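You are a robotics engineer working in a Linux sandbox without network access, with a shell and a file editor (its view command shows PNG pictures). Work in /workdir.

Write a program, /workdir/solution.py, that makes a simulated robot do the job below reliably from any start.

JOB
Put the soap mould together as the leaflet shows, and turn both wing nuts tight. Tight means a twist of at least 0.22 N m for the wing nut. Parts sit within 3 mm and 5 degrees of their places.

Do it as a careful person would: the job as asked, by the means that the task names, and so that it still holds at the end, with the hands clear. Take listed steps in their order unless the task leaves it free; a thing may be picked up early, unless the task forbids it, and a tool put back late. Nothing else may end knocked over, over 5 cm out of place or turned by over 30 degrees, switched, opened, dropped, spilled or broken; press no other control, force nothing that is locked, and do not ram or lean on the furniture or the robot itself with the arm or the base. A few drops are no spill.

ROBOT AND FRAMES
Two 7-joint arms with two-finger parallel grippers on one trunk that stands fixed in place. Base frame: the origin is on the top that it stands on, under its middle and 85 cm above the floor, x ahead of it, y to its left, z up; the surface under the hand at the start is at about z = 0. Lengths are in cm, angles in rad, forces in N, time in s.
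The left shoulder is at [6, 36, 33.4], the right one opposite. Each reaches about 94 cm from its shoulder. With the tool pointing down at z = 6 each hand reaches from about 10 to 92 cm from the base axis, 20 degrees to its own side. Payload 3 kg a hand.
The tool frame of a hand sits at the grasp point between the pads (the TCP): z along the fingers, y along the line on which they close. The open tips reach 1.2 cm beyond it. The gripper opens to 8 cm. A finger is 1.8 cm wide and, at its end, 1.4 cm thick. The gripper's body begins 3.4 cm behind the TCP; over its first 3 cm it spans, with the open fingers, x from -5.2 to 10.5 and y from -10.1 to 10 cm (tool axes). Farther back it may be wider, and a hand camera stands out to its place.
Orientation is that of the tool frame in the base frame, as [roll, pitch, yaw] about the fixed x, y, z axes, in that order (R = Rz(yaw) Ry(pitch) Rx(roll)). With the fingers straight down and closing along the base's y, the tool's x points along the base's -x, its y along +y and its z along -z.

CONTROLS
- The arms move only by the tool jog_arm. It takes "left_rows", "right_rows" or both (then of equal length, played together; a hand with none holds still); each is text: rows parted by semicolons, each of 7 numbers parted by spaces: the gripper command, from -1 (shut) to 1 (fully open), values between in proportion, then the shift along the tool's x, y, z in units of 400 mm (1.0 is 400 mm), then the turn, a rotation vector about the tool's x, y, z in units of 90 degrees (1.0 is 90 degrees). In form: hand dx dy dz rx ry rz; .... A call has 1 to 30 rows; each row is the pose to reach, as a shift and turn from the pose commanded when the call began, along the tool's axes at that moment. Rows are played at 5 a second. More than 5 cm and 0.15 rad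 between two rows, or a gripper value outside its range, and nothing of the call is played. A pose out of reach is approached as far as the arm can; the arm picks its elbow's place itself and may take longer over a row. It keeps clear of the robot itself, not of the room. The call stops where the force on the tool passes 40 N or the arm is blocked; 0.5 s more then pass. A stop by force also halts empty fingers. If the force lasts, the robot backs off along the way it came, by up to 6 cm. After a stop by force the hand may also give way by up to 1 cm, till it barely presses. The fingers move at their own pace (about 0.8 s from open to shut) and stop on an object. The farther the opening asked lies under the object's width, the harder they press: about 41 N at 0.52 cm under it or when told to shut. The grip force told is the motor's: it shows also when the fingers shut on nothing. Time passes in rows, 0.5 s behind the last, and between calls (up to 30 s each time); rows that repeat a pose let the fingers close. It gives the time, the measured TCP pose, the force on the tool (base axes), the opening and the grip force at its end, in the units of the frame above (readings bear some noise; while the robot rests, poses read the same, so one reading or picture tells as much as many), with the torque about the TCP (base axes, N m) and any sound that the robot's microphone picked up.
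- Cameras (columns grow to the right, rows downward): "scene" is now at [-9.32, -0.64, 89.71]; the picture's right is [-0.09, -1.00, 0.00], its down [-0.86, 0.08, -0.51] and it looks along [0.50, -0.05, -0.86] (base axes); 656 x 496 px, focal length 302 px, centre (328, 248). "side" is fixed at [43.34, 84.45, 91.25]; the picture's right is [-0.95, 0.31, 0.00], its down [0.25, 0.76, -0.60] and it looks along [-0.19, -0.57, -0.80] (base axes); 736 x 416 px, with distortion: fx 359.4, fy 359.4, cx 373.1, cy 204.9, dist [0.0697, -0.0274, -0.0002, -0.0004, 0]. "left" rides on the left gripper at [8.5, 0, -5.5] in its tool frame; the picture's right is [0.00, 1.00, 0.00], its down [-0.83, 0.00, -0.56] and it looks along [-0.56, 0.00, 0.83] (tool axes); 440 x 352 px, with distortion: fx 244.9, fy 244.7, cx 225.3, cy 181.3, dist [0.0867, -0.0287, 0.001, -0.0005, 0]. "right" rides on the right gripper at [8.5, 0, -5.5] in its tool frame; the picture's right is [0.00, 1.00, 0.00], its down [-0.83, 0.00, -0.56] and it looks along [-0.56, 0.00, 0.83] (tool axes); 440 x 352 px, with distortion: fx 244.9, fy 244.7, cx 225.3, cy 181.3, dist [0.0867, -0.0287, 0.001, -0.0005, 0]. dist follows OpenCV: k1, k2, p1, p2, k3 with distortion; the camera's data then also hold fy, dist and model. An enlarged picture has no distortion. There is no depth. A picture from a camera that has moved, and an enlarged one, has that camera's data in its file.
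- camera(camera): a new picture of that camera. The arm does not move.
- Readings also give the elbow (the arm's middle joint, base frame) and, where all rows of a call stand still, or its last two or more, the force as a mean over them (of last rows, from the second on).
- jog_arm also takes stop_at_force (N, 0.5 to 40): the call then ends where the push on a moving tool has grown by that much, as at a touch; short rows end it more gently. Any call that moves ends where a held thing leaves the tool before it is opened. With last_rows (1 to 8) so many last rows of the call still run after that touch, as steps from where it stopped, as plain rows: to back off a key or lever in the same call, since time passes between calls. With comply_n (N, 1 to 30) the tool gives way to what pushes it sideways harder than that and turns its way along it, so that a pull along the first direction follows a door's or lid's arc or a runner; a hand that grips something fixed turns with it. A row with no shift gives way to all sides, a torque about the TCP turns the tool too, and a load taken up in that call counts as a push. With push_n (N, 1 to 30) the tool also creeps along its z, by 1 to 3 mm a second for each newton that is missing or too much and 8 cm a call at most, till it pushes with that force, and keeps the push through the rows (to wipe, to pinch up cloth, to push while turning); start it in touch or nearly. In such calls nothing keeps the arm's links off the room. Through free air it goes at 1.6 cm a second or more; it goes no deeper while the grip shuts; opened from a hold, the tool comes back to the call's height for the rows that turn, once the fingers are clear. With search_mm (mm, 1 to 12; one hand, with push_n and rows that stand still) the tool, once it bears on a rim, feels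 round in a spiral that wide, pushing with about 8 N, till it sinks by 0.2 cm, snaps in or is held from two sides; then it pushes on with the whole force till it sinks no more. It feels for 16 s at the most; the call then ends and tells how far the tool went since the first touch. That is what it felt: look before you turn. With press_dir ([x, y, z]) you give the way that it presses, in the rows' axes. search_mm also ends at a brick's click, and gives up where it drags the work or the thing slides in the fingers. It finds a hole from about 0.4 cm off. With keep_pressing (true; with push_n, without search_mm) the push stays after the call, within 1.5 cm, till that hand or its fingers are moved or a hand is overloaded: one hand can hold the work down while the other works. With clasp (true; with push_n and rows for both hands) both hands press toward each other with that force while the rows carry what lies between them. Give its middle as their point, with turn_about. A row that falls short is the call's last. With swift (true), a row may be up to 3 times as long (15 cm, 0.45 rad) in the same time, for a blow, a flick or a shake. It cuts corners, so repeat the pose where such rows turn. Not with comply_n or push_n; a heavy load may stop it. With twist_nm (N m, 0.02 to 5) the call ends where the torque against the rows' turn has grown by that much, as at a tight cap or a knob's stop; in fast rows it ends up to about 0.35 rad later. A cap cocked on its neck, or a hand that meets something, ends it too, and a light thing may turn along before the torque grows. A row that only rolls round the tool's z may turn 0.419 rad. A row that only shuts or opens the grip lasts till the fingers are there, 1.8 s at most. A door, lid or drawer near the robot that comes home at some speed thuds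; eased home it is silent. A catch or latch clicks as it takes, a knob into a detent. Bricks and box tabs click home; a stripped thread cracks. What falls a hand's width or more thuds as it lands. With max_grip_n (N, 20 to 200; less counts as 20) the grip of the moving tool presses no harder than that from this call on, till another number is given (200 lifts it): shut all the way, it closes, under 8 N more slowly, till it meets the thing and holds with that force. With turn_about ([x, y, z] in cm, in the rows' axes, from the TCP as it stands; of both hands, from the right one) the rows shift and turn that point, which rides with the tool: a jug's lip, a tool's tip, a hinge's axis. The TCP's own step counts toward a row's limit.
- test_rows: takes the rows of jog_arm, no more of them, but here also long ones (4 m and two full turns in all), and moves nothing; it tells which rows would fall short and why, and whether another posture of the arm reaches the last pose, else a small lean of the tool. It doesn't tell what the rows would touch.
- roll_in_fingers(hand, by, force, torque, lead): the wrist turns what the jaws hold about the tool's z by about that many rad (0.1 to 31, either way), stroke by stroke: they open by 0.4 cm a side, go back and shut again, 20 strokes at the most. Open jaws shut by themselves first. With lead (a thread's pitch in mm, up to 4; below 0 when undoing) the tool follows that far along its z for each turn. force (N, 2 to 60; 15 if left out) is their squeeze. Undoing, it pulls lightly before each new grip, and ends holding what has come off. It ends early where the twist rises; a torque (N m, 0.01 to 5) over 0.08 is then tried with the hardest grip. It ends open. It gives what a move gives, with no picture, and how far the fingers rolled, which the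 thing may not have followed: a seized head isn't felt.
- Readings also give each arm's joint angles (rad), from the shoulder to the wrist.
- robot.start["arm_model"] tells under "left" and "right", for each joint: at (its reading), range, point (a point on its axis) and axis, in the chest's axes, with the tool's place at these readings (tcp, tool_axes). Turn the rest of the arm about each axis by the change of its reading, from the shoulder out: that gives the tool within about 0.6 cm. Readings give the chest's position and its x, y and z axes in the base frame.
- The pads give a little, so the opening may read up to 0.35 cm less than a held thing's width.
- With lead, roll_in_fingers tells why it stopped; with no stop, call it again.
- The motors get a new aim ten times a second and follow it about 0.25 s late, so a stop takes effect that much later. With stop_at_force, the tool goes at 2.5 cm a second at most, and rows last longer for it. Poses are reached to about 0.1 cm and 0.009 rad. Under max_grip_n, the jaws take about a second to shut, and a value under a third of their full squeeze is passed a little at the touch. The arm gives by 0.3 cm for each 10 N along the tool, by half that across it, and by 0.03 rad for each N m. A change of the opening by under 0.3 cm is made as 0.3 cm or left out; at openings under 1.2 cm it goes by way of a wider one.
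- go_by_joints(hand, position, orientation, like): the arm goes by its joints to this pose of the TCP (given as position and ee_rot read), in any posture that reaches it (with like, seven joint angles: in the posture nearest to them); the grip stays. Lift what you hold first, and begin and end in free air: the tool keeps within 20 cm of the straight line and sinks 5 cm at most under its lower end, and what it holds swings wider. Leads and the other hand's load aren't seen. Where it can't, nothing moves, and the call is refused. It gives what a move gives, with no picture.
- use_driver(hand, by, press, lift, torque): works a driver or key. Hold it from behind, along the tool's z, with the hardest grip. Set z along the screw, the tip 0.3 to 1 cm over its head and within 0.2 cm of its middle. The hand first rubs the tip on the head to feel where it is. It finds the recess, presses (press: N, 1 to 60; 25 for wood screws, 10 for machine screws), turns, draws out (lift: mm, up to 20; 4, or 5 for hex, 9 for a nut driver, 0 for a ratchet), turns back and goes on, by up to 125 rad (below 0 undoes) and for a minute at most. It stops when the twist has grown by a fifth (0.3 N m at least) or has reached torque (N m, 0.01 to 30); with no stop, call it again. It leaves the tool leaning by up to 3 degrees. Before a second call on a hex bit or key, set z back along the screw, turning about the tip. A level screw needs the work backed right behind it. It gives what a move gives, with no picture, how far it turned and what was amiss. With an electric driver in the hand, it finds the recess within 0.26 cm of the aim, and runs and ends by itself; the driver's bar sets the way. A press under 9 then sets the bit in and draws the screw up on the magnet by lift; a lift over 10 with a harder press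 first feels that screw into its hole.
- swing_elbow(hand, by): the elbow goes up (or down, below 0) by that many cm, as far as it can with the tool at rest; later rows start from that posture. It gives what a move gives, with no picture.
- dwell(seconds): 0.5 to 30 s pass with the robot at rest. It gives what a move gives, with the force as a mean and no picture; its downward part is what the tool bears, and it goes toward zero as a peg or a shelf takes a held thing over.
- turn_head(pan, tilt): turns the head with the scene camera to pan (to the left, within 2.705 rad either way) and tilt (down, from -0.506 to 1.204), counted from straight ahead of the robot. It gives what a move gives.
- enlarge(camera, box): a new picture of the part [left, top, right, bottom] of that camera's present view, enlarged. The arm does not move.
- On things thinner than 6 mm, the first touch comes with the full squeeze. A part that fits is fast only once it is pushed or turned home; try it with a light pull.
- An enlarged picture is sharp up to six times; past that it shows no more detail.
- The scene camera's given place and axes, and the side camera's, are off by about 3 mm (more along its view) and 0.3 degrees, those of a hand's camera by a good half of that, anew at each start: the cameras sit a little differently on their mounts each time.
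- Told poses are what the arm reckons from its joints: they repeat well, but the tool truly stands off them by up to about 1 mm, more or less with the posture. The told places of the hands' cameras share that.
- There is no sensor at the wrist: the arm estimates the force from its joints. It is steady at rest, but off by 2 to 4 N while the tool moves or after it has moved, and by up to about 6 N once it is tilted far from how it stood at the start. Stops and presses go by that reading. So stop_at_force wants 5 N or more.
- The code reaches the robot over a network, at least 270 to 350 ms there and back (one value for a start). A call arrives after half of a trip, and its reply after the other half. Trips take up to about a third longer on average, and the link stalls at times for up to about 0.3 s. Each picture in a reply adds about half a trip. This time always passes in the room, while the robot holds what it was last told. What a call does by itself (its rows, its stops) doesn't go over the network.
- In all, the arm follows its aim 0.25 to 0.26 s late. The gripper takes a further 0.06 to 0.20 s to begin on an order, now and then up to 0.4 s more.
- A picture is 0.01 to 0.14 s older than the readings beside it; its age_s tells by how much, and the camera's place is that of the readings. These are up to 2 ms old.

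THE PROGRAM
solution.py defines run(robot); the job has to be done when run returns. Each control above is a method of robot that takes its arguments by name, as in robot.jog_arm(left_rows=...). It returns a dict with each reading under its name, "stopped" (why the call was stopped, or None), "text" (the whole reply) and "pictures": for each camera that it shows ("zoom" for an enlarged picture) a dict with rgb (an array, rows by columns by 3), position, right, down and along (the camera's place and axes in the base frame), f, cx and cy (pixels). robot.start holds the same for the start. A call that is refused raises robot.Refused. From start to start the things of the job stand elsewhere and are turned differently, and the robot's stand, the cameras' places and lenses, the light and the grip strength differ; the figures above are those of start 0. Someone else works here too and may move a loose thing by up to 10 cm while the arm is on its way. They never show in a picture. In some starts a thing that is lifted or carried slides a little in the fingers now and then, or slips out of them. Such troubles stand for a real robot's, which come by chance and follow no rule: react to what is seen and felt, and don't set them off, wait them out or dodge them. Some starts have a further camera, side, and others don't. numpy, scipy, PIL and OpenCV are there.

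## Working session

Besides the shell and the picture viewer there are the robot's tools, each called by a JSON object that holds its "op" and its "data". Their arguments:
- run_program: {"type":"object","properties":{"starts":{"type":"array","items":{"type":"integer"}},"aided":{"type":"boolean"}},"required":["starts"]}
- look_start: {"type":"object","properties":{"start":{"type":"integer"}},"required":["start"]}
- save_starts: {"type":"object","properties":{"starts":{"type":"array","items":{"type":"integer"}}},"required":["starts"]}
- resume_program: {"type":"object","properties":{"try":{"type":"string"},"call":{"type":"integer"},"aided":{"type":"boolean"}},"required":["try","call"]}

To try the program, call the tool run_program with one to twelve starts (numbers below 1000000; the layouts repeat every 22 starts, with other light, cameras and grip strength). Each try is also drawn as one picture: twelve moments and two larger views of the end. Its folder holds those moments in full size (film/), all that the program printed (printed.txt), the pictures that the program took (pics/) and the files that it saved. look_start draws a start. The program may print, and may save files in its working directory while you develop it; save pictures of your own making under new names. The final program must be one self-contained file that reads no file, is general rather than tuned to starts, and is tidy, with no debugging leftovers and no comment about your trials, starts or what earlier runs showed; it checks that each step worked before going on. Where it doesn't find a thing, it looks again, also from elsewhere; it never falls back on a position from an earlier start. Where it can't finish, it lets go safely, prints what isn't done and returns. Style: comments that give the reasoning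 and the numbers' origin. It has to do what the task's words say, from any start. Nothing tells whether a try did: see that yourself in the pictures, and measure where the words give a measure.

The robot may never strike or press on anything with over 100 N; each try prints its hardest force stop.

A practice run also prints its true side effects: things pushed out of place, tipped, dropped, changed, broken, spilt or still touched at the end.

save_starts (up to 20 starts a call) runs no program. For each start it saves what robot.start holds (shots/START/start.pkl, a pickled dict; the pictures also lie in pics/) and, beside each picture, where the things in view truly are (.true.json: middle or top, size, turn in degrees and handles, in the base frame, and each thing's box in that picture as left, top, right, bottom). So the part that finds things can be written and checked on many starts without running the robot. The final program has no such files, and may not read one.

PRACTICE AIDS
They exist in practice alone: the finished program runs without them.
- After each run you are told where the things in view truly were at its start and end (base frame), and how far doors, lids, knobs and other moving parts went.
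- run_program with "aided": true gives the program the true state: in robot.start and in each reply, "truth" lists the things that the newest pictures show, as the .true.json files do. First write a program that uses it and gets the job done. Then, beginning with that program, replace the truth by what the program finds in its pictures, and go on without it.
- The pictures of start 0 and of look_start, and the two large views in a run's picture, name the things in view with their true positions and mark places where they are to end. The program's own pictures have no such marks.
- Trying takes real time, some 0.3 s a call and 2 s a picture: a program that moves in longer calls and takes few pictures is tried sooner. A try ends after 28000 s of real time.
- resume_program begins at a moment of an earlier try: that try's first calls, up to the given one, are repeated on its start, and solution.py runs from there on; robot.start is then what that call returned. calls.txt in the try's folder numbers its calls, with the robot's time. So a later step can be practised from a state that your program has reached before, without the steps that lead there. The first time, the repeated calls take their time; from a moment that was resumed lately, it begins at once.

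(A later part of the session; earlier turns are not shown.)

```bash
cd /workdir && cat dev/src/60_plans*
```

```text
# ----------------------------------------------------------------------------
# Choosing how to take a part
# ----------------------------------------------------------------------------

Grasp = collections.namedtuple("Grasp", "tool width cost")  # tool: its pose in the part's frame
Plan = collections.namedtuple("Plan", "arm part grasp target cost")


def opening_for(width):
    """4 mm to spare on each side. Under 1.2 cm the jaws would go by way of a wider opening."""
    return max(width + 0.8, 1.25)


@functools.cache
def grasps(kind):
    """The ways to hold a kind of part."""
    shape, found = SHAPES[kind], []
    (length, thickness, height), all_round = shape.high - shape.low, range(-180, 180, 10)

    def add(point, closing, straight, width, tilts, cost=0.0, pads=((0, 0),)):
        """Fingers along `straight`, or tilted about the line of closing. `point` lies at one of
        `pads`, which are places on the pad: along the tool's x and z."""
        for tilt, side, (aside, ahead) in itertools.product(tilts, (1, -1), pads):
            tool = tool_pose(point, side * closing, carry(turn(closing, tilt * DEG), straight)) @ shift(-aside, 0, -ahead)
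            found.append(Grasp(tool, width, cost + abs(aside) + ahead ** 2))

    if kind == "wing nut":
        # The wings' tips give a hold that leaves the hole free, however the nut lies.
        add((0, 0, 1.8), X, -Z, 4.1, all_round, pads=list(itertools.product((0, -0.35, 0.35, -0.7, 0.7), (0.15, 0.45, 0.7))))
        # Once it has rolled, the lower tip is 4 mm over the floor. Only level fingers get down to
        # that, and they catch it with the lowest corner of a pad.
        for roll, way in itertools.product((NUT_ROLL, -NUT_ROLL), (1, -1)):
            level, down = carry(turn(Z, roll), [X, way * Y])
            add(1.87 * Z + 0.4 * down, level, down, 4.05, range(-50, 51, 10), 1,
                [(0, 0.9), (0.45, 0.95), (-0.45, 0.95), (0.66, 0.96), (-0.66, 0.96)])
        # To move it only: one finger under the hub and one between the wings.
        add((0, 0, 0.73), Z, Y, 1.46, all_round, 1, pads=[(0, ahead) for ahead in (0.5, 0.8, 1.05, 1.25, 1.45)])
    elif kind == "clamp block":
        for level, (closing, width) in itertools.product((1.1, 2.7, 4.5), ((Y, 2.6), (X, 3.6))):
            add((0, 0, level), closing, -Z, width, all_round, pads=((0, 0), (0, 0.6), (0, 1.1)))
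        add((0.65, 0, 4.9), X, -Z, 4.9, all_round, 0.3, pads=((0, 0), (0, 0.4)))
    else:
        # The pads lie between the notches: on a whole tooth, and in the mould within a cell
        # or, half off the board's end, outside the sides.
        places = (2.1, 6.4) if kind in ("side", "long divider") else (2.7, 3.3, 7.55)
        for place, way in itertools.product(places, (1, -1)):
            cost = 0.15 * place + (place > 7)
            for depth in (0.35, 0.05):
                add((way * place, 0, height - depth), Y, -Z, thickness, range(-45, 46, 15), cost + 0.35 - depth)
            add((way * place, 0, 0.35), Y, Z, thickness, range(-45, 46, 15), cost)
            for face in (1, -1):
                # A flat board is taken by its edges, with the tips short of what it lies on.
                add((way * place, face * (thickness / 2 - 1.3), height / 2), Z, face * Y, height, [0], cost,
                    [(0, ahead) for ahead in (0, 0.3, 0.85) if ahead < thickness - 0.3])
        if kind in ("end", "cross divider"):
            # Their tops are plain: only an end in the camera's view tells if they slide in the fingers.
            ends = [(length / 2, 0, height), (-length / 2, 0, height)]
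            for k, grasp in enumerate(found):
                local = carry(inv(grasp.tool @ CAMERA), ends)
                found[k] = grasp._replace(cost=grasp.cost + 3 * (np.abs(local[:, 1] / local[:, 2]).min() > 0.6))
    hands = np.array([grasp.tool @ hand_boxes(opening_for(grasp.width)) for grasp in found])
    return [grasp for grasp, room in zip(found, clearance(hands, shape.boxes)) if room > 0.1]


def crowding(obstacles, tools, widths):
    """What it costs to come down to these tool poses with open fingers; inf where the hand would touch."""
    opened = {width: hand_boxes(opening_for(width)) for width in set(widths)}
    hands = np.array(tools)[:, None] @ np.array([opened[width] for width in widths])
    fingers, body = np.full((2, len(hands)), 2.0)
    for height in (0, 1.5, 3, 5):
        free = (fingers > 0.04) & (body > 0.3)
        for room, boxes in ((fingers, hands[free, :6]), (body, hands[free, 6:])):
            room[free] = np.minimum(room[free], clearance(lifted(boxes, height), obstacles, 2))
    cost = 3 * np.maximum(0, 0.5 - fingers) + np.maximum(0, 1.5 - body)
    return np.where((fingers > 0.04) & (body > 0.3), cost, np.inf)


def slant(tool, where):
    """How far a tool in a part's frame is from pointing down, in units of 35 degrees: the tilt of its camera."""
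    return np.arccos(np.clip(-(where[..., 2, :3] * tool[..., :3, 2]).sum(-1), -1, 1)) / (35 * DEG)


def ways_to_hold(bench, part, where):
    """The grasps for which there is room with a part at some pose, the cheapest first, with their costs."""
    choice = [grasp for grasp in grasps(part.kind) if slant(grasp.tool, where) < 2]
    if not choice:
        return []
    costs = crowding(bench.boxes((part,)), [where @ grasp.tool for grasp in choice], [grasp.width for grasp in choice])
    costs += [grasp.cost + 0.5 * slant(grasp.tool, where) for grasp in choice]
    return [(costs[k], choice[k]) for k in costs.argsort() if costs[k] < np.inf]


def cheapest(plans):
    return min(filter(None, plans), key=lambda plan: plan.cost, default=None)


def plan_move(arms, part, targets, steepest=2):
    """The easiest way for one arm to take a part to one of `targets`, pairs of cost and pose; or None."""
    bench, ways = arms[0].bench, ways_to_hold(arms[0].bench, part, part.pose)
    if not ways or not targets:
        return None
    obstacles, reaches = bench.boxes((part,)), {}
    tools, poses = np.array([grasp.tool for _, grasp in ways]), np.array([where for _, where in targets])
    slants = slant(tools[:, None], poses)
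    costs = np.where(slants < steepest, slants, np.inf) + np.add.outer([way[0] for way in ways], [each[0] for each in targets])
    pairs = np.transpose(np.unravel_index(costs.argsort(axis=None)[:np.isfinite(costs).sum()], costs.shape))
    best, tried = Plan(None, part, None, None, np.inf), 0
    for first in range(0, len(pairs), 300):
        way, target = pairs[first:first + 300].T
        if costs[way[0], target[0]] > best.cost or tried > 150:
            break
        batch = costs[way, target] + crowding(obstacles, poses[target] @ tools[way], [ways[k][1].width for k in way])
        for k, arm in itertools.product(batch.argsort()[:40], arms):
            grasp, where = ways[way[k]][1], poses[target[k]]
            cost = batch[k] + 0.5 * (arm is not arms[0])  # changing arms takes two long moves
            if cost + 0.3 < best.cost:
                if (arm, way[k]) not in reaches:
                    reaches[arm, way[k]] = arm.approach(part.pose @ grasp.tool)
                joints, strain = reaches[arm, way[k]]
                if cost + strain < best.cost:
                    tried += 1
                    best = cheapest([best, Plan(arm, part, grasp, where, cost + strain + arm.approach(where @ grasp.tool, joints)[1])])
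    return best if best.arm else None


def seat_poses(bench, kind, seat):
    """The poses of a part that count as being in its seat."""
    count = {"clamp block": 1, "wing nut": 12}.get(kind, 2)
    return [(0, bench.frame @ seat @ turn(Z, 2 * np.pi * k / count)) for k in range(count)]


def plan_fit(arms, part, seat):
    """Straight into the seat. The hand stays within 35 degrees of upright, so its camera sees the way in."""
    return plan_move(arms, part, seat_poses(arms[0].bench, part.kind, seat), steepest=1)


def resting_poses(arms, part, standing):
    """Costs and poses for a block or a nut on a level, free spot between the robot and the base."""
    bench = arms[0].bench
    spots = carry(bench.frame, list(itertools.product((-23, -20, -13), range(-27, 16, 3), [0])))
    spots[:, 2] = bench.floor(spots)
    pads = np.array([box((x - 2.5, x + 2.5), (y - 2.5, y + 2.5), (1.5, 5)) for x, y, _ in spots])
    room = np.minimum(clearance(pads[:, None], bench.stand[1:], 12) - 4, clearance(
        pads[:, None], np.concatenate([other.boxes for other in bench.parts if other is not part]), 8))
    costs = 0.02 * np.linalg.norm(spots - part.middle, axis=1) + 0.3 * (8 - room)
    if part.kind == "clamp block":
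        leans = [(0, np.eye(4))] if standing else [(0, turn(axis, 90 * DEG)) for axis in (X, -X, -Y)]
    elif standing:
        # Let go up to 30 degrees off upright, it rocks onto its foot: it topples only from 43 on.
        leans = [((lean / 18) ** 2, turn(X, lean * DEG)) for lean in range(-30, 31, 10)]
    else:
        leans = [(0, turn(axis, 90 * DEG) @ turn(Z, roll)) for axis in (X, -X) for roll in (NUT_ROLL, -NUT_ROLL)]
    poses = []
    for k, yaw, (extra, lean) in itertools.product(costs.argsort()[:8], np.arange(12) * 30 * DEG, leans):
        turned = turn(Z, yaw) @ lean @ pose(-part.shape.middle)
        if not standing:
            # To stand it up, a hand leans toward its top. The farther arm has room to lean its own way.
            way = max((arm.chain.shoulder - spots[k] for arm in arms), key=np.linalg.norm)
            extra = 3 * (1 - turned[:2, 2] @ unit(way[:2] * (0, 1)))
        poses.append((costs[k] + extra, pose(spots[k] - carry(turned, part.shape.corners)[:, 2].min() * Z) @ turned))
    return poses


def settled(part, where):
    """The pose in which a part comes to rest when it is let go on the floor."""
    if where[2, 2] < 0.8:
        return where
    return shift(*where[:2, 3], carry(where, part.shape.corners)[:, 2].min()) @ turn(Z, yaw_of(where))


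def plan_detour(arms, part, seat, stops):
    """The first move of a way into the seat on which the part is set down so many times, last of all standing."""
    targets, dead_end = resting_poses(arms, part, standing=stops == 1), part.pose
    for _ in range(8):
        targets = [(cost, where) for cost, where in targets if np.greater(gap(where, dead_end), (5, 0.7)).any()]
        plan = plan_move(arms, part, targets)
        if plan is None:
            return None
        now, part.pose = part.pose, settled(part, plan.target)
        onward = plan_fit(arms, part, seat) if stops == 1 else plan_detour(arms, part, seat, stops - 1)
        part.pose = now
        if onward:
            return plan._replace(cost=plan.cost + onward.cost)
        dead_end = plan.target
    return None


def meetings(giver, given, taken):
    """Poses in the air for a part that two hands hold by these grasps, each wrist on its own side."""
    wrists = np.array([carry(grasp.tool, -20 * Z) for grasp in (given, taken)])
    middle = (given.tool[:3, 3] + taken.tool[:3, 3]) / 2
    leftward = unit(wrists[0] - wrists[1]) * np.sign(giver.chain.shoulder[1])
    upward = np.cross(np.cross(leftward, wrists.mean(0) - middle + (0.1, 0.2, 0.3)), leftward)
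    return [shift(x, 0, z) @ turn(Z, yaw * DEG) @ turn(Y, lean * DEG) @ inv(tool_pose(middle, leftward, upward))
            for lean, (x, z), yaw in itertools.product((0, -30), ((33, 26), (38, 36)), (0, 25, -25))]


def plan_handover(arms, part, seat):
    """Two plans for a board: one arm takes it and holds it out, the other takes it on into the seat. Or None."""
    bench = arms[0].bench

    def within_reach(arm, where):
        ways = ((cost + arm.approach(where @ grasp.tool)[1], grasp) for cost, grasp in ways_to_hold(bench, part, where))
        return [Plan(arm, part, grasp, where, cost)
                for cost, grasp in itertools.islice((way for way in ways if way[0] < np.inf), 30)]

    pairs = [pair for giver, taker in (arms, arms[::-1]) for pair in itertools.product(
        within_reach(giver, part.pose),
        [plan for _, where in seat_poses(bench, part.kind, seat) for plan in within_reach(taker, where)])]
    for give, receive in sorted(pairs, key=lambda pair: pair[0].cost + pair[1].cost):
        # Each hand comes or goes along its fingers, and the robot keeps 2 cm between them.
        hands = [plan.grasp.tool @ np.array([shift(z=-back) for back in (0, 3, 6)])[:, None]
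                 @ hand_boxes(opening_for(plan.grasp.width) + 1) for plan in (give, receive)]
        if min(clearance(hands[0], hands[1][0]).min(), clearance(hands[1], hands[0][0]).min()) < 2.2:
            continue
        for meeting in meetings(give.arm, give.grasp, receive.grasp):
            arms_there, strain = [], 0
            for plan, hand in zip((give, receive), hands):
                tool = meeting @ plan.grasp.tool
                joints, cost = plan.arm.posture(tool, None, tool @ shift(z=-6))
                strain += cost + 9 * (clearance(meeting @ hand, bench.boxes((part,))).min() < 2)
                if strain > 2:
                    break
                arms_there.append(np.concatenate([plan.arm.chain.limbs(joints)[0], meeting @ hand[0]]))
            else:
                if clearance(*arms_there) > 2.2:
                    return give._replace(target=meeting), receive
    return None
```

```bash
cd /workdir && cat dev/src/70_hands*
```

```text
# ----------------------------------------------------------------------------
# Taking and placing
# ----------------------------------------------------------------------------

class Lost(Setback):
    """A part is not where it was thought to be."""

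    def __init__(self, part, how):
        super().__init__(f"the {part.kind} {how}")
        self.part = part


def steer(arm, goal, **options):
    """Straight to a tool pose. Going on from the commanded pose takes out what the arm lags by."""
    return arm.line(goal @ inv(arm.pose) @ arm.aim, **options)


def lower(arm, goal, force):
    """Down to a tool pose and 3 mm on, as the arm gives that much. Returns how far over it the tool stops."""
    steer(arm, lifted(goal, -0.3), stride=0.4, stop_at_force=force)
    return arm.pose[2, 3] - goal[2, 3]


def work_in(arm, goal):
    """The same for a fit, which has only 0.6 mm of play: where the part bears on a rim, it feels round for its way."""
    short, before = lower(arm, goal, 8), np.inf
    while 0.25 < short < before - 0.15:
        arm.play([arm.aim] * 2, push_n=10, search_mm=3, press_dir=(-arm.aim[2, :3]).tolist())
        short, before = arm.pose[2, 3] - goal[2, 3], short
    return short


def check_grip(arm):
    """The jaws stay apart by the part's width, less the give of the pads, while they hold it."""
    part = arm.held
    part.pose = arm.pose @ arm.hold
    if not max(arm.grasp.width - 0.45, 0.15) < arm.width < arm.grasp.width + 0.3:
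        arm.held = None
        part.pose = lifted(part.pose, min(0, 3 - part.middle[2]))  # it has fallen
        raise Lost(part, "is not in the fingers")


def close_on(arm, part, grasp):
    """Shuts the fingers on a part. The pads bring it into their plane and leave it as it is otherwise."""
    off = step_of(inv(arm.pose) @ part.pose @ grasp.tool) * (1, 0, 1, 0, 1, 0)
    arm.grip(0)
    arm.held, arm.grasp, arm.hold = part, grasp, from_step(off) @ inv(grasp.tool)
    check_grip(arm)


def look_at_hold(arm, picture):
    """Measures how the part lies in the fingers.

    One view can hardly tell a shift along the part from one toward the camera, so a slide counts
    only where it explains the picture clearly better than a firm hold does.
    """
    part = arm.held
    fits = [fit_pose(part.shape, arm.pose @ arm.hold, [picture], (slide, 0.05, slide, 0.003, swing, 0.01),
                     [], reach, arm.pose[:3, :3])
            for slide, swing, reach in ((0.04, 0.01, 0.15), (0.3, 0.08, 0.3), (0.6, 0.2, 0.8))]
    where, support = fits[np.argmax([support - 0.04 * k for k, (_, support) in enumerate(fits)])]
    if support < 0.35:
        raise Setback(f"the {part.kind} does not lie in the fingers as it should")
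    arm.hold, part.pose = inv(arm.pose) @ where, where


def take(plan):
    """Takes the part and lifts it clear."""
    arm, part, grasp = plan.arm, plan.part, plan.grasp
    arm.other.park()
    arm.grip(opening_for(grasp.width))
    arm.hover(part.pose @ grasp.tool, 5)
    # It may have been moved since it was seen, or a nut may have rolled, but it rests at the same height.
    picture = snap(arm, np.r_[carry(part.pose, part.shape.corners), around(part.middle, 3.5)])
    where, support = max((fit_pose(part.shape, part.pose @ turn(Z, roll), [picture], (0.2, 0.2, 0.02, 0.01, 0.01, 0.05),
                                   arm.bench.hiders((part,)), 0.35)
                          for roll in ((0, NUT_ROLL, -NUT_ROLL) if part.kind == "wing nut" else [0])), key=lambda fit: fit[1])
    if support < 0.4 or gap(where, part.pose)[1] > 10 * DEG:
        raise Lost(part, "is no longer where it was")
    part.pose = part.origin = where
    # For a nut the fingers feel for the floor, so as to catch all there is of its lower wing.
    goal = lifted(where @ grasp.tool, -0.15 if part.kind == "wing nut" else 0)
    arm.line(lifted(goal, 2.5))
    if steer(arm, goal, stride=0.5, stop_at_force=8):
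        if gap(goal, arm.pose)[0] > 0.35:
            raise Lost(part, "was not found by the fingers")
        arm.line(lifted(arm.aim, 0.1))  # off the floor, so that the fingers can slide
    close_on(arm, part, grasp)
    arm.line(arm.above(arm.aim, 2), stride=1.5)
    check_grip(arm)


def hand_over(give, receive):
    """One arm takes the part and holds it out; the other takes it from there."""
    giver, taker, part = give.arm, receive.arm, give.part
    take(give)
    giver.travel(give.target @ give.grasp.tool)
    check_grip(giver)
    look_at_hold(giver, snap(giver))
    taker.grip(opening_for(receive.grasp.width) + 1)
    taker.travel(part.pose @ receive.grasp.tool @ shift(z=-6))
    check_grip(giver)
    in_front = [(CUBE, each) for each in giver.pose @ hand_boxes(giver.width)]
    part.pose, support = fit_pose(part.shape, part.pose, [snap(taker)], (0.15,) * 3 + (0.02,) * 3, in_front, 0.4)
    if support < 0.35 or steer(taker, part.pose @ receive.grasp.tool, stride=0.5, stop_at_force=8):
        taker.line(taker.aim @ shift(z=-6))
        raise Setback(f"the {taker.side} hand does not get at the {part.kind}")
    close_on(taker, part, receive.grasp)
    giver.held = None
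    giver.grip(opening_for(give.grasp.width) + 1)
    giver.line(giver.aim @ shift(z=-6))
    giver.park()
    check_grip(taker)


def let_go(arm):
    """Opens the fingers and rises clear of the part."""
    part, arm.held = arm.held, None
    part.pose = arm.pose @ arm.hold
    arm.grip(opening_for(arm.grasp.width))
    arm.line(arm.above(arm.aim, 5), stride=2)


def bring(arm, target, height):
    """Carries the held part to some height over a pose, and measures its hold there."""
    arm.hover(target @ inv(arm.hold), height)
    check_grip(arm)
    look_at_hold(arm, snap(arm))


def set_down(arm, target):
    """Puts the held part on the table or the board."""
    part = arm.held
    bring(arm, target, 3)
    goal = target @ inv(arm.hold)
    arm.line(lifted(goal, 1))
    lower(arm, goal, 5)
    check_grip(arm)
    arm.line(lifted(arm.aim, 0.15))  # pressed on the floor, a leaning part would be flicked away
    let_go(arm)


def put_back(arm):
    """Returns the held part to where it was taken from or, with no way there, lowers it onto what is under it."""
    part = arm.held
    try:
        arm.hover(part.origin @ inv(arm.hold), 3)
        work_in(arm, part.origin @ inv(arm.hold))
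    except Setback:
        lower(arm, lifted(arm.pose, -carry(arm.pose @ arm.hold, part.shape.corners)[:, 2].min()), 5)
    let_go(arm)


# How far over its seat each kind first meets the mould.
ENTRY = {"side": BASE_TOP - GROOVE_FLOOR, "long divider": BASE_TOP - GROOVE_FLOOR, "end": MOULD_TOP - BASE_TOP,
         "cross divider": MOULD_TOP - BASE_TOP, "clamp block": STUD_TOP - BASE_TOP, "wing nut": STUD_TOP - THREAD_TOP}


def see_mould(bench, picture):
    """The mould's frame as a picture has it, which takes out what the arm is off by just there."""
    boards = [part for part in bench.seated() if part.is_board]
    shape = assembly(tuple((part.kind, *step_of(part.seat).round(6)) for part in boards))
    return fit_pose(shape, bench.frame, [picture], (0.1, 0.1, 0.05, 0.002, 0.002, 0.005), bench.hiders(boards)[1:], 0.25)[0]


def put_in(arm, target):
    """Puts the held part into its seat, steering by pictures that show both it and the base."""
    part, bench = arm.held, arm.bench
    seat, entry = inv(bench.frame) @ target, ENTRY[part.kind]
    bring(arm, target, entry + 2)
    for _ in range(3):
        arm.line(lifted(target, entry + 1.5) @ inv(arm.hold))
        for height in (0.8, 0.3):
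            picture = snap(arm)
            check_grip(arm)
            look_at_hold(arm, picture)
            goal = see_mould(bench, picture) @ seat @ inv(arm.hold)
            steer(arm, lifted(goal, entry + height))
        short = work_in(arm, goal)
        check_grip(arm)
        if short < 0.35:
            let_go(arm)
            return check_seat(arm, part, target)
        arm.line(lifted(arm.aim, entry + 1 - short), stride=1)
    raise Setback(f"the {part.kind} stops {10 * short:.0f} mm over its seat")


def in_place(part, target):
    """Whether a part is as near its place as the job asks: 3 mm and 5 degrees. A nut may have gone on down its thread."""
    off, angle = part.middle - carry(target, part.shape.middle), gap(part.pose, target)[1]
    if part.kind == "wing nut":
        return np.linalg.norm([*off[:2], max(off[2], 0)]) < 0.3 and angle < 20 * DEG
    return np.linalg.norm(off) < 0.3 and angle < 4.5 * DEG


def check_seat(arm, part, target):
    """Looks whether the part, let go, stands in its seat."""
    bench = arm.bench
    picture = snap(arm, np.r_[carry(target, part.shape.corners), around(part.middle, 6)])
    part.pose = target
    frame = see_mould(bench, picture)
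    where, support = fit_pose(part.shape, frame @ inv(bench.frame) @ target, [picture],
                              (0.1, 0.1, 0.1, 0.05, 0.05, 0.05), bench.hiders((part,)), 0.25)
    part.pose = bench.frame @ inv(frame) @ where
    if support < 0.35 or not in_place(part, target):
        raise Lost(part, "does not stand in its seat")
    part.pose, part.seat = target, inv(bench.frame) @ target


# ----------------------------------------------------------------------------
# Tightening
# ----------------------------------------------------------------------------

# The fingers work as a spanner: 2.2 cm apart and across the wings, they meet them after 43 degrees.
# Squeezed between the pads instead, the wings' tips would cam out before the nut is tight.
SPANNER, CLEAR_OF_WINGS, PLAY = 2.2, 5.4, 43 * DEG
TWIST = 0.6  # N m: the 0.22 asked for, and the 0.3 by which the arm's reading may be off


def spin(arm, angle, stride=0.4, **options):
    """Turns the hand about its fingers, clockwise from above. Returns why it stopped, if it did."""
    start, count = arm.aim, int(np.ceil(abs(angle) / stride))
    stopped = arm.play([start @ turn(Z, angle * k / count) for k in (*range(1, count + 1), count)], **options)
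    if stopped:
        arm.aim = start @ turn(Z, yaw_of(inv(start) @ arm.pose))
    return stopped


def tighten(arms, nut):
    """Runs a nut down its stud by half turns, and pulls it tight."""
    bench = arms[0].bench

    def across(where):
        """The hand over the stud, its pads level with the wings all the way down."""
        return from_above((*where[:2, 3], bench.frame[2, 3] + BLOCK_TOP + 2.1), yaw_of(where))

    options = [(arm.approach(tool)[1] + 3 * (arm is not arms[0]), arm, tool)
               for arm in arms for tool in (across(nut.pose), across(nut.pose) @ turn(Z, np.pi))]
    _, arm, tool = min(options, key=lambda option: option[0])
    arm.other.park()
    arm.grip(CLEAR_OF_WINGS)
    arm.hover(tool, 3)
    stud = see_stud(arm, nut)
    # Each stroke ends at the same roll of the wrist, so that the strokes lie mid-way between its stops.
    end = (np.pi + PLAY) / 2
    spin(arm, (arm.roll + yaw_of(tool) - yaw_of(across(nut.pose)) + end) % np.pi - end - arm.roll)
    if steer(arm, pose(across(stud)[:3, 3], arm.pose[:3, :3]), stride=0.5, stop_at_force=8):
        raise Setback("the fingers do not get down beside the wing nut")
    # 6 mm of thread at a pitch of 1 mm are 12 half turns; some strokes are shorter.
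    for _ in range(20):
        arm.grip(SPANNER)
        holds = "torque" in str(spin(arm, end - arm.roll, twist_nm=TWIST))
        if holds:
            # Ease off, and feel slowly that it is the nut that holds against the hand.
            spin(arm, -0.5)
            holds = "torque" in str(spin(arm, 0.9, stride=0.05, twist_nm=TWIST))
        wings = arm.aim @ turn(Z, -PLAY)
        nut.pose = pose(nut.pose[:3, 3]) @ turn(Z, yaw_of(wings))
        spin(arm, -0.5)
        arm.grip(CLEAR_OF_WINGS)
        if holds:
            break
        spin(arm, yaw_of(inv(arm.aim) @ wings) - np.pi * (arm.roll > PLAY))
    else:
        raise Setback("the wing nut does not get tight")
    arm.line(lifted(wings, 3))
    see_stud(arm, nut)
    if nut.pose[2, 3] - bench.frame[2, 3] > BLOCK_TOP + 0.3:
        raise Setback("the wing nut is stuck above its block")
    nut.tight = True


def see_stud(arm, nut):
    """Measures how high a nut is on its stud and how its wings stand. Returns the stud's foot."""
    picture = snap(arm, around(nut.middle, 8))
    stud = see_mould(arm.bench, picture) @ shift(*nut.seat[:2, 3])
    where, support = max((fit_pose(nut.shape, stud @ shift(z=height) @ turn(Z, yaw_of(nut.pose) + off * DEG), [picture],
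                                   (0.03, 0.03, 0.2, 0.01, 0.01, 0.2), arm.bench.hiders((nut,)), 0.3)
                          for height in (BLOCK_TOP, THREAD_TOP) for off in (0, -15, 15)), key=lambda fit: fit[1])
    if support < 0.35:
        raise Lost(nut, "is not to be seen on its stud")
    nut.pose = where
    return stud
```

```bash
cd /workdir && cat dev/src/80_job* dev/src/35_search*
```

```text
# ----------------------------------------------------------------------------
# The job
# ----------------------------------------------------------------------------

QUARTER = turn(Z, 90 * DEG)
# The leaflet's steps: each part's kind and its seat in the frame of the mould. A nut goes as
# far as the start of its thread; a block's lip points at the middle.
LEAFLET = ([("side", shift(x, 0, GROOVE_FLOOR) @ QUARTER) for x in (SIDE_X, -SIDE_X)]
           + [("long divider", shift(0, 0, GROOVE_FLOOR) @ QUARTER)]
           + [("end", shift(0, y, BASE_TOP)) for y in (END_Y, -END_Y)]
           + [("cross divider", shift(0, y, BASE_TOP)) for y in (0, CELL_Y, -CELL_Y)]
           + [("clamp block", shift(0, way * STUD_Y, BASE_TOP) @ turn(Z, -way * 90 * DEG)) for way in (1, -1)]
           + [("wing nut", shift(0, y, THREAD_TOP)) for y in (STUD_Y, -STUD_Y)])
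KIT = collections.Counter(kind for kind, _ in LEAFLET)
# Places for the camera that between them look behind everything on the bench.
OUTLOOKS = [(31, -3, 50), (28, -20, 42), (30, 16, 42), (42, -6, 42)]


class Job:
    def __init__(self, robot):
        readings, self.bench = dict(robot.start), Bench()
        self.left, self.right = (Arm(robot, side, readings, self.bench) for side in ("left", "right"))
        self.left.other, self.right.other = self.right, self.left

    @property
    def arms(self):
        """Both arms, the one that is over the bench first."""
        return sorted((self.left, self.right), key=lambda arm: abs(arm.pose[1, 3]))

    def loose(self, kind):
        return [part for part in self.bench.parts if part.kind == kind and part.seat is None]

    def missing(self, kind):
        return KIT[kind] - sum(part.kind == kind for part in self.bench.parts)

    # Finding things

    def survey(self):
        """Finds the base, measures both cameras on it and finds the parts."""
        bench = self.bench
        for arm in self.arms:
            arm.line(shift(-8, 0, max(4, 38 - arm.aim[2, 3])) @ arm.aim)
        for eye in OUTLOOKS:
            overlook(self.left, eye)
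            picture = mosaic(self.left)
            frame, support = find_base(picture)
            if support > 0.45:
                break
        else:
            raise Setback("the base is nowhere to be seen")
        bench.frame = frame
        bench.parts = [Part(kind, frame @ slot) for kind, slot in SLOTS]
        calibrate(self.left, [picture])
        picture.wood = self.left.wood
        for part, (_, slot) in zip(bench.parts, SLOTS):
            part.pose = bench.frame @ slot
        bench.parts = [part for part in bench.parts if verify(
            part.kind, part.pose, [picture], bench.hiders((part,)), (0.3, 0.05, 0.02, 0.02, 0.005, 0.005), 0.3)[1] > 0.45]
        self.search(picture)
        calibrate(self.right)

    def search(self, picture):
        """Looks closely at whatever in a wide picture may be a missing part."""
        bench = self.bench
        guesses = {kind: [Part(kind, where) for where, score in sightings(kind, picture, bench) if score > 0.35]
                   for kind in KIT if self.missing(kind)}
        likely = {kind: parts[:self.missing(kind)] for kind, parts in guesses.items()}
        bench.parts += sum(likely.values(), [])  # to keep the hand off them meanwhile
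        for kind, parts in guesses.items():
            for part in parts[:len(likely[kind]) + 2]:
                if part in bench.parts or self.missing(kind):
                    self.confirm(part)

    def confirm(self, part):
        """Keeps a part among the known ones only if close pictures show it near its pose."""
        bench = self.bench
        pictures = close_ups([arm for arm in self.arms if arm.wood is not None], part.middle, part.shape.size / 2)
        if part in bench.parts:
            bench.parts.remove(part)
        if pictures:
            where, support = recognise(part.kind, pictures, part.middle, bench)
            if support > 0.48:
                # What lies about on the floor lies on it: that is surer than the height in the pictures.
                corners = carry(where, part.shape.corners)
                sunk = (bench.floor(corners) - corners[:, 2]).max()
                bench.parts.append(Part(part.kind, lifted(where, sunk if abs(sunk) < 0.2 else 0)))

    def find(self, kind):
        """Looks from one place after another until no part of a kind is missing."""
        for eye in OUTLOOKS:
            if self.missing(kind):
                overlook(self.left, eye)
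                self.search(mosaic(self.left))
        if not self.loose(kind):
            raise Setback(f"no {kind} is to be seen")

    # Putting together

    def fit_next(self, kind, seat):
        """One move toward a step of the leaflet."""
        self.find(kind)
        parts, arms = self.loose(kind), self.arms
        for part, (_, target) in itertools.product(parts, seat_poses(self.bench, kind, seat)):
            if in_place(part, target):
                part.seat = inv(self.bench.frame) @ target
                return
        if plan := cheapest(plan_fit(arms, part, seat) for part in parts):
            take(plan)
            return put_in(plan.arm, plan.target)
        if parts[0].is_board:
            for part in parts:
                if plans := plan_handover(arms, part, seat):
                    hand_over(*plans)
                    return put_in(plans[1].arm, plans[1].target)
        else:
            for stops in (1, 2):
                if plan := cheapest(plan_detour(arms, part, seat, stops) for part in parts):
                    take(plan)
                    set_down(plan.arm, plan.target)
                    return self.confirm(plan.part)
        raise Setback(f"there is no way to take the {kind}")

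    def recover(self, setback):
        """Gets both hands empty and into free air, and looks for what has gone astray."""
        print(f"Setback: {setback}")
        lost = [setback.part] if isinstance(setback, Lost) else []
        for arm in self.arms:
            if arm.errand is not None and not lost:
                arm.mishaps.append(arm.errand)
            if arm.held:
                lost.append(arm.held)
                with contextlib.suppress(Lost):
                    check_grip(arm)
                    put_back(arm)
            if arm.opening == 0:
                arm.grip(opening_for(arm.width))
            if arm.pose[2, 3] < 15:
                arm.line(arm.above(arm.aim, 4))
        for part in lost:
            self.confirm(part)

    def fitted(self, kind, seat):
        """The part of that kind that is in a seat, if one is."""
        return next((part for part in self.bench.seated() if part.kind == kind and gap(part.seat, seat)[0] < 1), None)

    def assemble(self):
        for kind, seat in LEAFLET:
            for _ in range(16):
                try:
                    part = self.fitted(kind, seat)
                    if part is None:
                        self.fit_next(kind, seat)
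                    elif kind == "wing nut" and not part.tight:
                        tighten(self.arms, part)
                    else:
                        break
                except Setback as setback:
                    self.recover(setback)
            else:
                raise Setback(f"the {kind} is not in")

    def inspect(self):
        """A last look at the whole mould: every part has to show in its seat."""
        bench = self.bench
        pictures = close_ups(self.arms, carry(bench.frame, MOULD_TOP * Z), 13)
        if not pictures:
            raise Setback("the mould could not be looked over")
        for part in bench.seated():
            where, support = verify(part.kind, part.pose, pictures, bench.hiders((part,)), (0.1,) * 3 + (0.02,) * 3, 0.25)
            if support < 0.25 or gap(where, part.pose)[0] > 0.4:
                raise Setback(f"a {part.kind} does not show in its seat")


def run(robot):
    job = Job(robot)
    try:
        job.survey()
        job.assemble()
        job.inspect()
        print("The mould is together and both wing nuts are tight.")
    except Setback as setback:
        print(f"Not done: {setback}")
    for arm in job.arms:
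        with contextlib.suppress(Setback):
            arm.park()
# ----------------------------------------------------------------------------
# Searching a picture for a shape
# ----------------------------------------------------------------------------

def directions(count):
    """Unit vectors spread evenly over the sphere (a golden spiral)."""
    z, angle = 1 - (2 * np.arange(count) + 1) / count, np.arange(count) * np.pi * (3 - np.sqrt(5))
    return np.c_[np.sqrt(1 - z * z) * np.cos(angle), np.sqrt(1 - z * z) * np.sin(angle), z]


VIEWS = directions(300)


@functools.cache
def templates(shape):
    """For each of VIEWS, points that show from there: 24 on edges that run lengthwise,
    24 on the other edges and 16 on faces."""
    def some(which, count):
        return np.flatnonzero(which)[np.linspace(0, which.sum() - 1, count).astype(int)]

    edges, spots = [], []
    for eye in shape.middle + 40 * VIEWS:
        facing = (shape.faces * (eye - shape.points)[:, None]).sum(2) > 0
        shown = (~shape.smooth | (facing[:, 0] != facing[:, 1])) & ~shape.hides(shape.points, eye)
        lengthwise = np.abs(shape.ways[:, 0]) > 0.8
        edges.append(np.r_[some(shown & lengthwise, 24), some(shown & ~lengthwise, 24)])
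        spots.append(some(~shape.hides(shape.spots, eye), 16))
    return np.array(edges), np.array(spots)


class Sweep:
    """A picture made ready for sliding one shape over it."""

    def __init__(self, picture, kind, point, reach, bench):
        self.picture, self.shape = picture, SHAPES.get(kind, BASE)
        likeness = picture.likeness(kind, picture.rgb) if kind in HUES else np.ones(picture.rgb.shape[:2])
        # Parts that are known already account for the edges and colours where they show.
        unknown = np.ones(picture.rgb.shape[:2], np.float32)
        for each in itertools.chain(*(part.boxes for part in bench.parts)):
            corners = picture.project(carry(each, CUBE.corners))
            cv2.fillConvexPoly(unknown, cv2.convexHull(np.int32(corners.round())), 0.2)
        # Coarse enough to forgive the steps between turns: 50 px for a nut, 115 for a side.
        self.shrink = min(1, (30 / self.shape.size + 4) / picture.scale(point))
        rgb, likeness, unknown = (cv2.resize(each, None, fx=self.shrink, fy=self.shrink, interpolation=cv2.INTER_AREA)
                                  for each in (picture.rgb, likeness, unknown))
        # For 8 directions, how clear an edge lies across each within a pixel of every place.
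        dx, dy = (cv2.Sobel(rgb, cv2.CV_32F, *order) / 4 for order in ((1, 0), (0, 1)))
        slopes = np.array([np.linalg.norm(np.cos(angle) * dx + np.sin(angle) * dy, axis=2)
                           for angle in np.arange(8) * np.pi / 8]) / (cv2.blur(rgb.mean(2), (5, 5)) + 25)
        slopes = np.maximum(0, slopes - 1.5 * np.roll(slopes, 4, 0) - 0.03)
        layers = [cv2.GaussianBlur(cv2.dilate(slope / (slope + 0.08), np.ones((3, 3))), (0, 0), 0.8) for slope in slopes]
        self.half = int(reach * self.shrink * picture.scale(point)) + 1
        self.width = 2 * self.half + 1
        layers = np.uint8(255 * np.array(layers + [likeness]) * cv2.erode(unknown, np.ones((3, 3))))
        layers = np.pad(layers, [(0, 0)] + [(self.width,) * 2] * 2)
        self.windows = np.lib.stride_tricks.sliding_window_view(layers, (self.width,) * 2, (1, 2))

    def slide(self, turns, point):
        """For each turn, the best score within reach of a point, and the ray to the shape's middle there."""
        picture, shape = self.picture, self.shape

        def pixels(points):
            return (picture.project(point + (points - shape.middle) @ turns.transpose(0, 2, 1)) + 0.5) * self.shrink - 0.5

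        def means(layers, places):
            corners = places.round().astype(int) + self.width - self.half
            columns, rows = np.clip(corners, 0, np.array(self.windows.shape[2:0:-1]) - 1).T
            return sum(self.windows[index].astype(np.uint16) for index in zip(layers.T, rows, columns)) / (255 * len(rows))

        edges, spots = (each[((picture.eye - point) @ turns @ VIEWS.T).argmax(1)] for each in templates(shape))
        places = pixels(shape.points[edges])
        along = pixels(shape.points[edges] + 0.01 * shape.ways[edges]) - places
        layers = (np.arctan2(along[..., 1], along[..., 0]) * 8 / np.pi + 4).round().astype(int) % 8
        # Long straight lines are everywhere: the ends and notches have to show as well.
        outline = np.sqrt(means(layers[:, :24], places[:, :24]) * means(layers[:, 24:], places[:, 24:]))
        colour = means(np.full(spots.shape, 8), pixels(shape.spots[spots]))
        scores = (outline * (0.3 + 0.7 * np.sqrt(colour))).reshape(len(turns), -1)
        moves = np.c_[np.divmod(scores.argmax(1), self.width)][:, ::-1] - self.half
        return scores.max(1), picture.rays(picture.project(point) + moves / self.shrink)


def turns_of(kind, ups):
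    """The ways for a part to lie with one of `ups`, in its own frame, upward.

    The yaws lie so close that none of its points is over 0.4 cm off the nearest.
    """
    if kind != "clamp block":
        ups = ups[ups[:, 1] >= 0]  # the others look the same after half a turn
    count = 72 if SHAPES[kind].size > 10 else 24
    level = Rotation.from_euler("zy", np.c_[-np.arctan2(ups[:, 1], ups[:, 0]), -np.arccos(ups[:, 2])]).as_matrix()
    yaws = Rotation.from_euler("z", np.arange(count)[:, None] * 2 * np.pi / count).as_matrix()
    return (yaws[:, None] @ level).reshape(-1, 3, 3)


def likely_turns(kind, resting):
    """The turns in which a part rests on a level top, or else those in which it may lean as well."""
    ups = np.r_[np.eye(3), -np.eye(3)] if resting else np.r_[np.eye(3), -np.eye(3), directions(200)]
    return turns_of(kind, ups[np.abs(ups[:, 0]) < 0.4] if SHAPES[kind].size > 10 else ups)


def sightings(kind, picture, bench):
    """Poses in which a wide picture may show a part that is not yet known, and their scores, the best first."""
    shape, turns = SHAPES[kind], likely_turns(kind, resting=True)
    rises = -((shape.corners - shape.middle) @ turns[:, 2].T).min(0)
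    sweep = Sweep(picture, kind, np.array([30, 0, 2]), 3.5, bench)
    tops = np.concatenate([bench.frame @ [BOARD, BASE.boxes[0]]]
                          + [part.boxes for part in bench.parts if part.seat is not None])
    solids = np.concatenate([bench.stand, bench.frame @ SURROUNDINGS, tops] + [part.boxes for part in bench.parts])
    found = []
    for x, y in itertools.product(np.arange(6, 60, 6), np.arange(-54, 55, 6)):
        # It may lie on the table, on the board or on what stands of the mould.
        below = tops[clearance(tops[:, None], box((x - 3, x + 3), (y - 3, y + 3), (0, 9))[None]) < 0]
        for floor in {0, *np.round(below[:, 2, 3] + np.abs(below[:, 2, :3]).sum(1), 1)}:
            point = np.array([x, y, floor + 1.2])
            if picture.shows(picture.project(point)):
                scores, rays = sweep.slide(turns, point)
                best = scores.argmax()
                middle = picture.eye + rays[best] * (floor + rises[best] - picture.eye[2]) / rays[best, 2]
                where = pose(middle, turns[best]) @ pose(-shape.middle)
                if clearance(where @ shape.boxes, solids) > -1:
                    found.append((scores[best], where, middle))
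    found.sort(key=lambda each: -each[0])
    found = [(score, where) for k, (score, where, middle) in enumerate(found)
             if all(np.linalg.norm((middle - better)[:2]) > 2 for _, _, better in found[:k])]
    fits = [(score, *verify(kind, where, [picture], bench.hiders())) for score, where in found[:10]]
    return sorted(((where, np.sqrt(score * support)) for score, where, support in fits), key=lambda fit: -fit[1])


def colour_support(kind, where, pictures, hiders):
    """How much the faces of a part that would show there have its colour (0 to 1)."""
    spots = carry(where, SHAPES[kind].spots)
    likeness = np.concatenate([picture.likeness(kind, picture.colours(picture.project(
        spots[picture.sees(spots, [(SHAPES[kind], where), *hiders])]))) for picture in pictures])
    return likeness.sum() / max(len(likeness), 5)


def verify(kind, guess, pictures, hiders, slack=(0.4, 0.4, 0.4, 0.1, 0.1, 0.1), reach=0.5, axes=np.eye(3)):
    """Fits a part to the pictures from a guess; tells how well its edges and colour agree."""
    where, support = fit_pose(SHAPES[kind], guess, pictures, slack, hiders, reach, axes)
    return where, support * min(1, 0.4 + 2 * colour_support(kind, where, pictures, hiders))


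def recognise(kind, pictures, point, bench):
    """The pose near a point that best fits close pictures from different sides, and how well."""
    shape, turns, hiders = SHAPES[kind], likely_turns(kind, resting=False), bench.hiders()
    scores, rays = map(np.array, zip(*[Sweep(picture, kind, point, 2.5, bench).slide(turns, point) for picture in pictures]))
    # The middle lies where the rays of the pictures come nearest to each other.
    square = np.eye(3) - rays[..., :, None] * rays[..., None, :]
    eyes = np.array([picture.eye for picture in pictures])[:, None, :, None]
    middles = np.linalg.solve(square.sum(0) + 0.01 * np.eye(3), (square @ eyes).sum(0) + 0.01 * point[:, None])
    sunk = -((shape.corners - shape.middle) @ turns[:, 2].T).min(0) - middles[:, 2, 0]
    score = scores.mean(0) - 0.1 * (np.linalg.norm(square @ (middles - eyes), axis=(2, 3)).max(0) + np.maximum(0, sunk))
    fits = []
    for _ in range(8):
        best = score.argmax()
        guess = pose(middles[best, :, 0], turns[best]) @ pose(-shape.middle)
        fits.append(verify(kind, guess, pictures, hiders))
        score[(turns * turns[best]).sum((1, 2)) > 1 + 2 * np.cos(12 * DEG)] = -1
    return max(fits, key=lambda fit: fit[1])


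def find_base(picture):
    """The mould's frame as one picture from high above tells it, and how well that fits."""
    turns = Rotation.from_euler("z", np.arange(-45, 46, 3)[:, None] * DEG).as_matrix()
    point = picture.eye * (1, 1, 0) + BASE.middle
    scores, rays = Sweep(picture, "base", point, 22, Bench()).slide(turns, point)
    ray = rays[scores.argmax()]
    guess = pose(picture.eye + ray * (point - picture.eye)[2] / ray[2], turns[scores.argmax()]) @ pose(-BASE.middle)
    return fit_pose(BASE, guess, [picture], (1, 1, 0.05, 0.001, 0.001, 0.05), reach=1)


def wood_hue(picture, frame):
    """The hue of the base's top, between its grooves."""
    spots = list(itertools.product((-7.2, -3, 3, 7.2), range(-10, 11, 2), [BASE_TOP]))
    return np.median(hue(picture.colours(picture.project(carry(frame, spots)))), 0)


def fit_base(guess, pictures, hiders):
    """The mould's frame, and the camera's mount, from pictures taken with the hand turned differently."""
    def frame(values):
        return guess @ shift(*values[:3]) @ turn(Z, values[3])

    def seen_from(values):
        shifts = values[10:].reshape(-1, 3)
        return [shift(*moved) @ inv(picture.told @ from_step(values[4:10])) @ frame(values)
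                for picture, moved in zip(pictures, shifts)]

    # The board lies flat on the table. The mount may be 2 mm and 0.2 degrees off, the arm 0.5 mm.
    slack = [1, 1, 0.05, 0.02] + [0.25] * 3 + [0.004] * 3 + [0.04] * (3 * len(pictures))
    values = fit_edges(BASE, pictures, seen_from, slack, hiders, reach=0.7)
    return frame(values), from_step(values[4:10])
```

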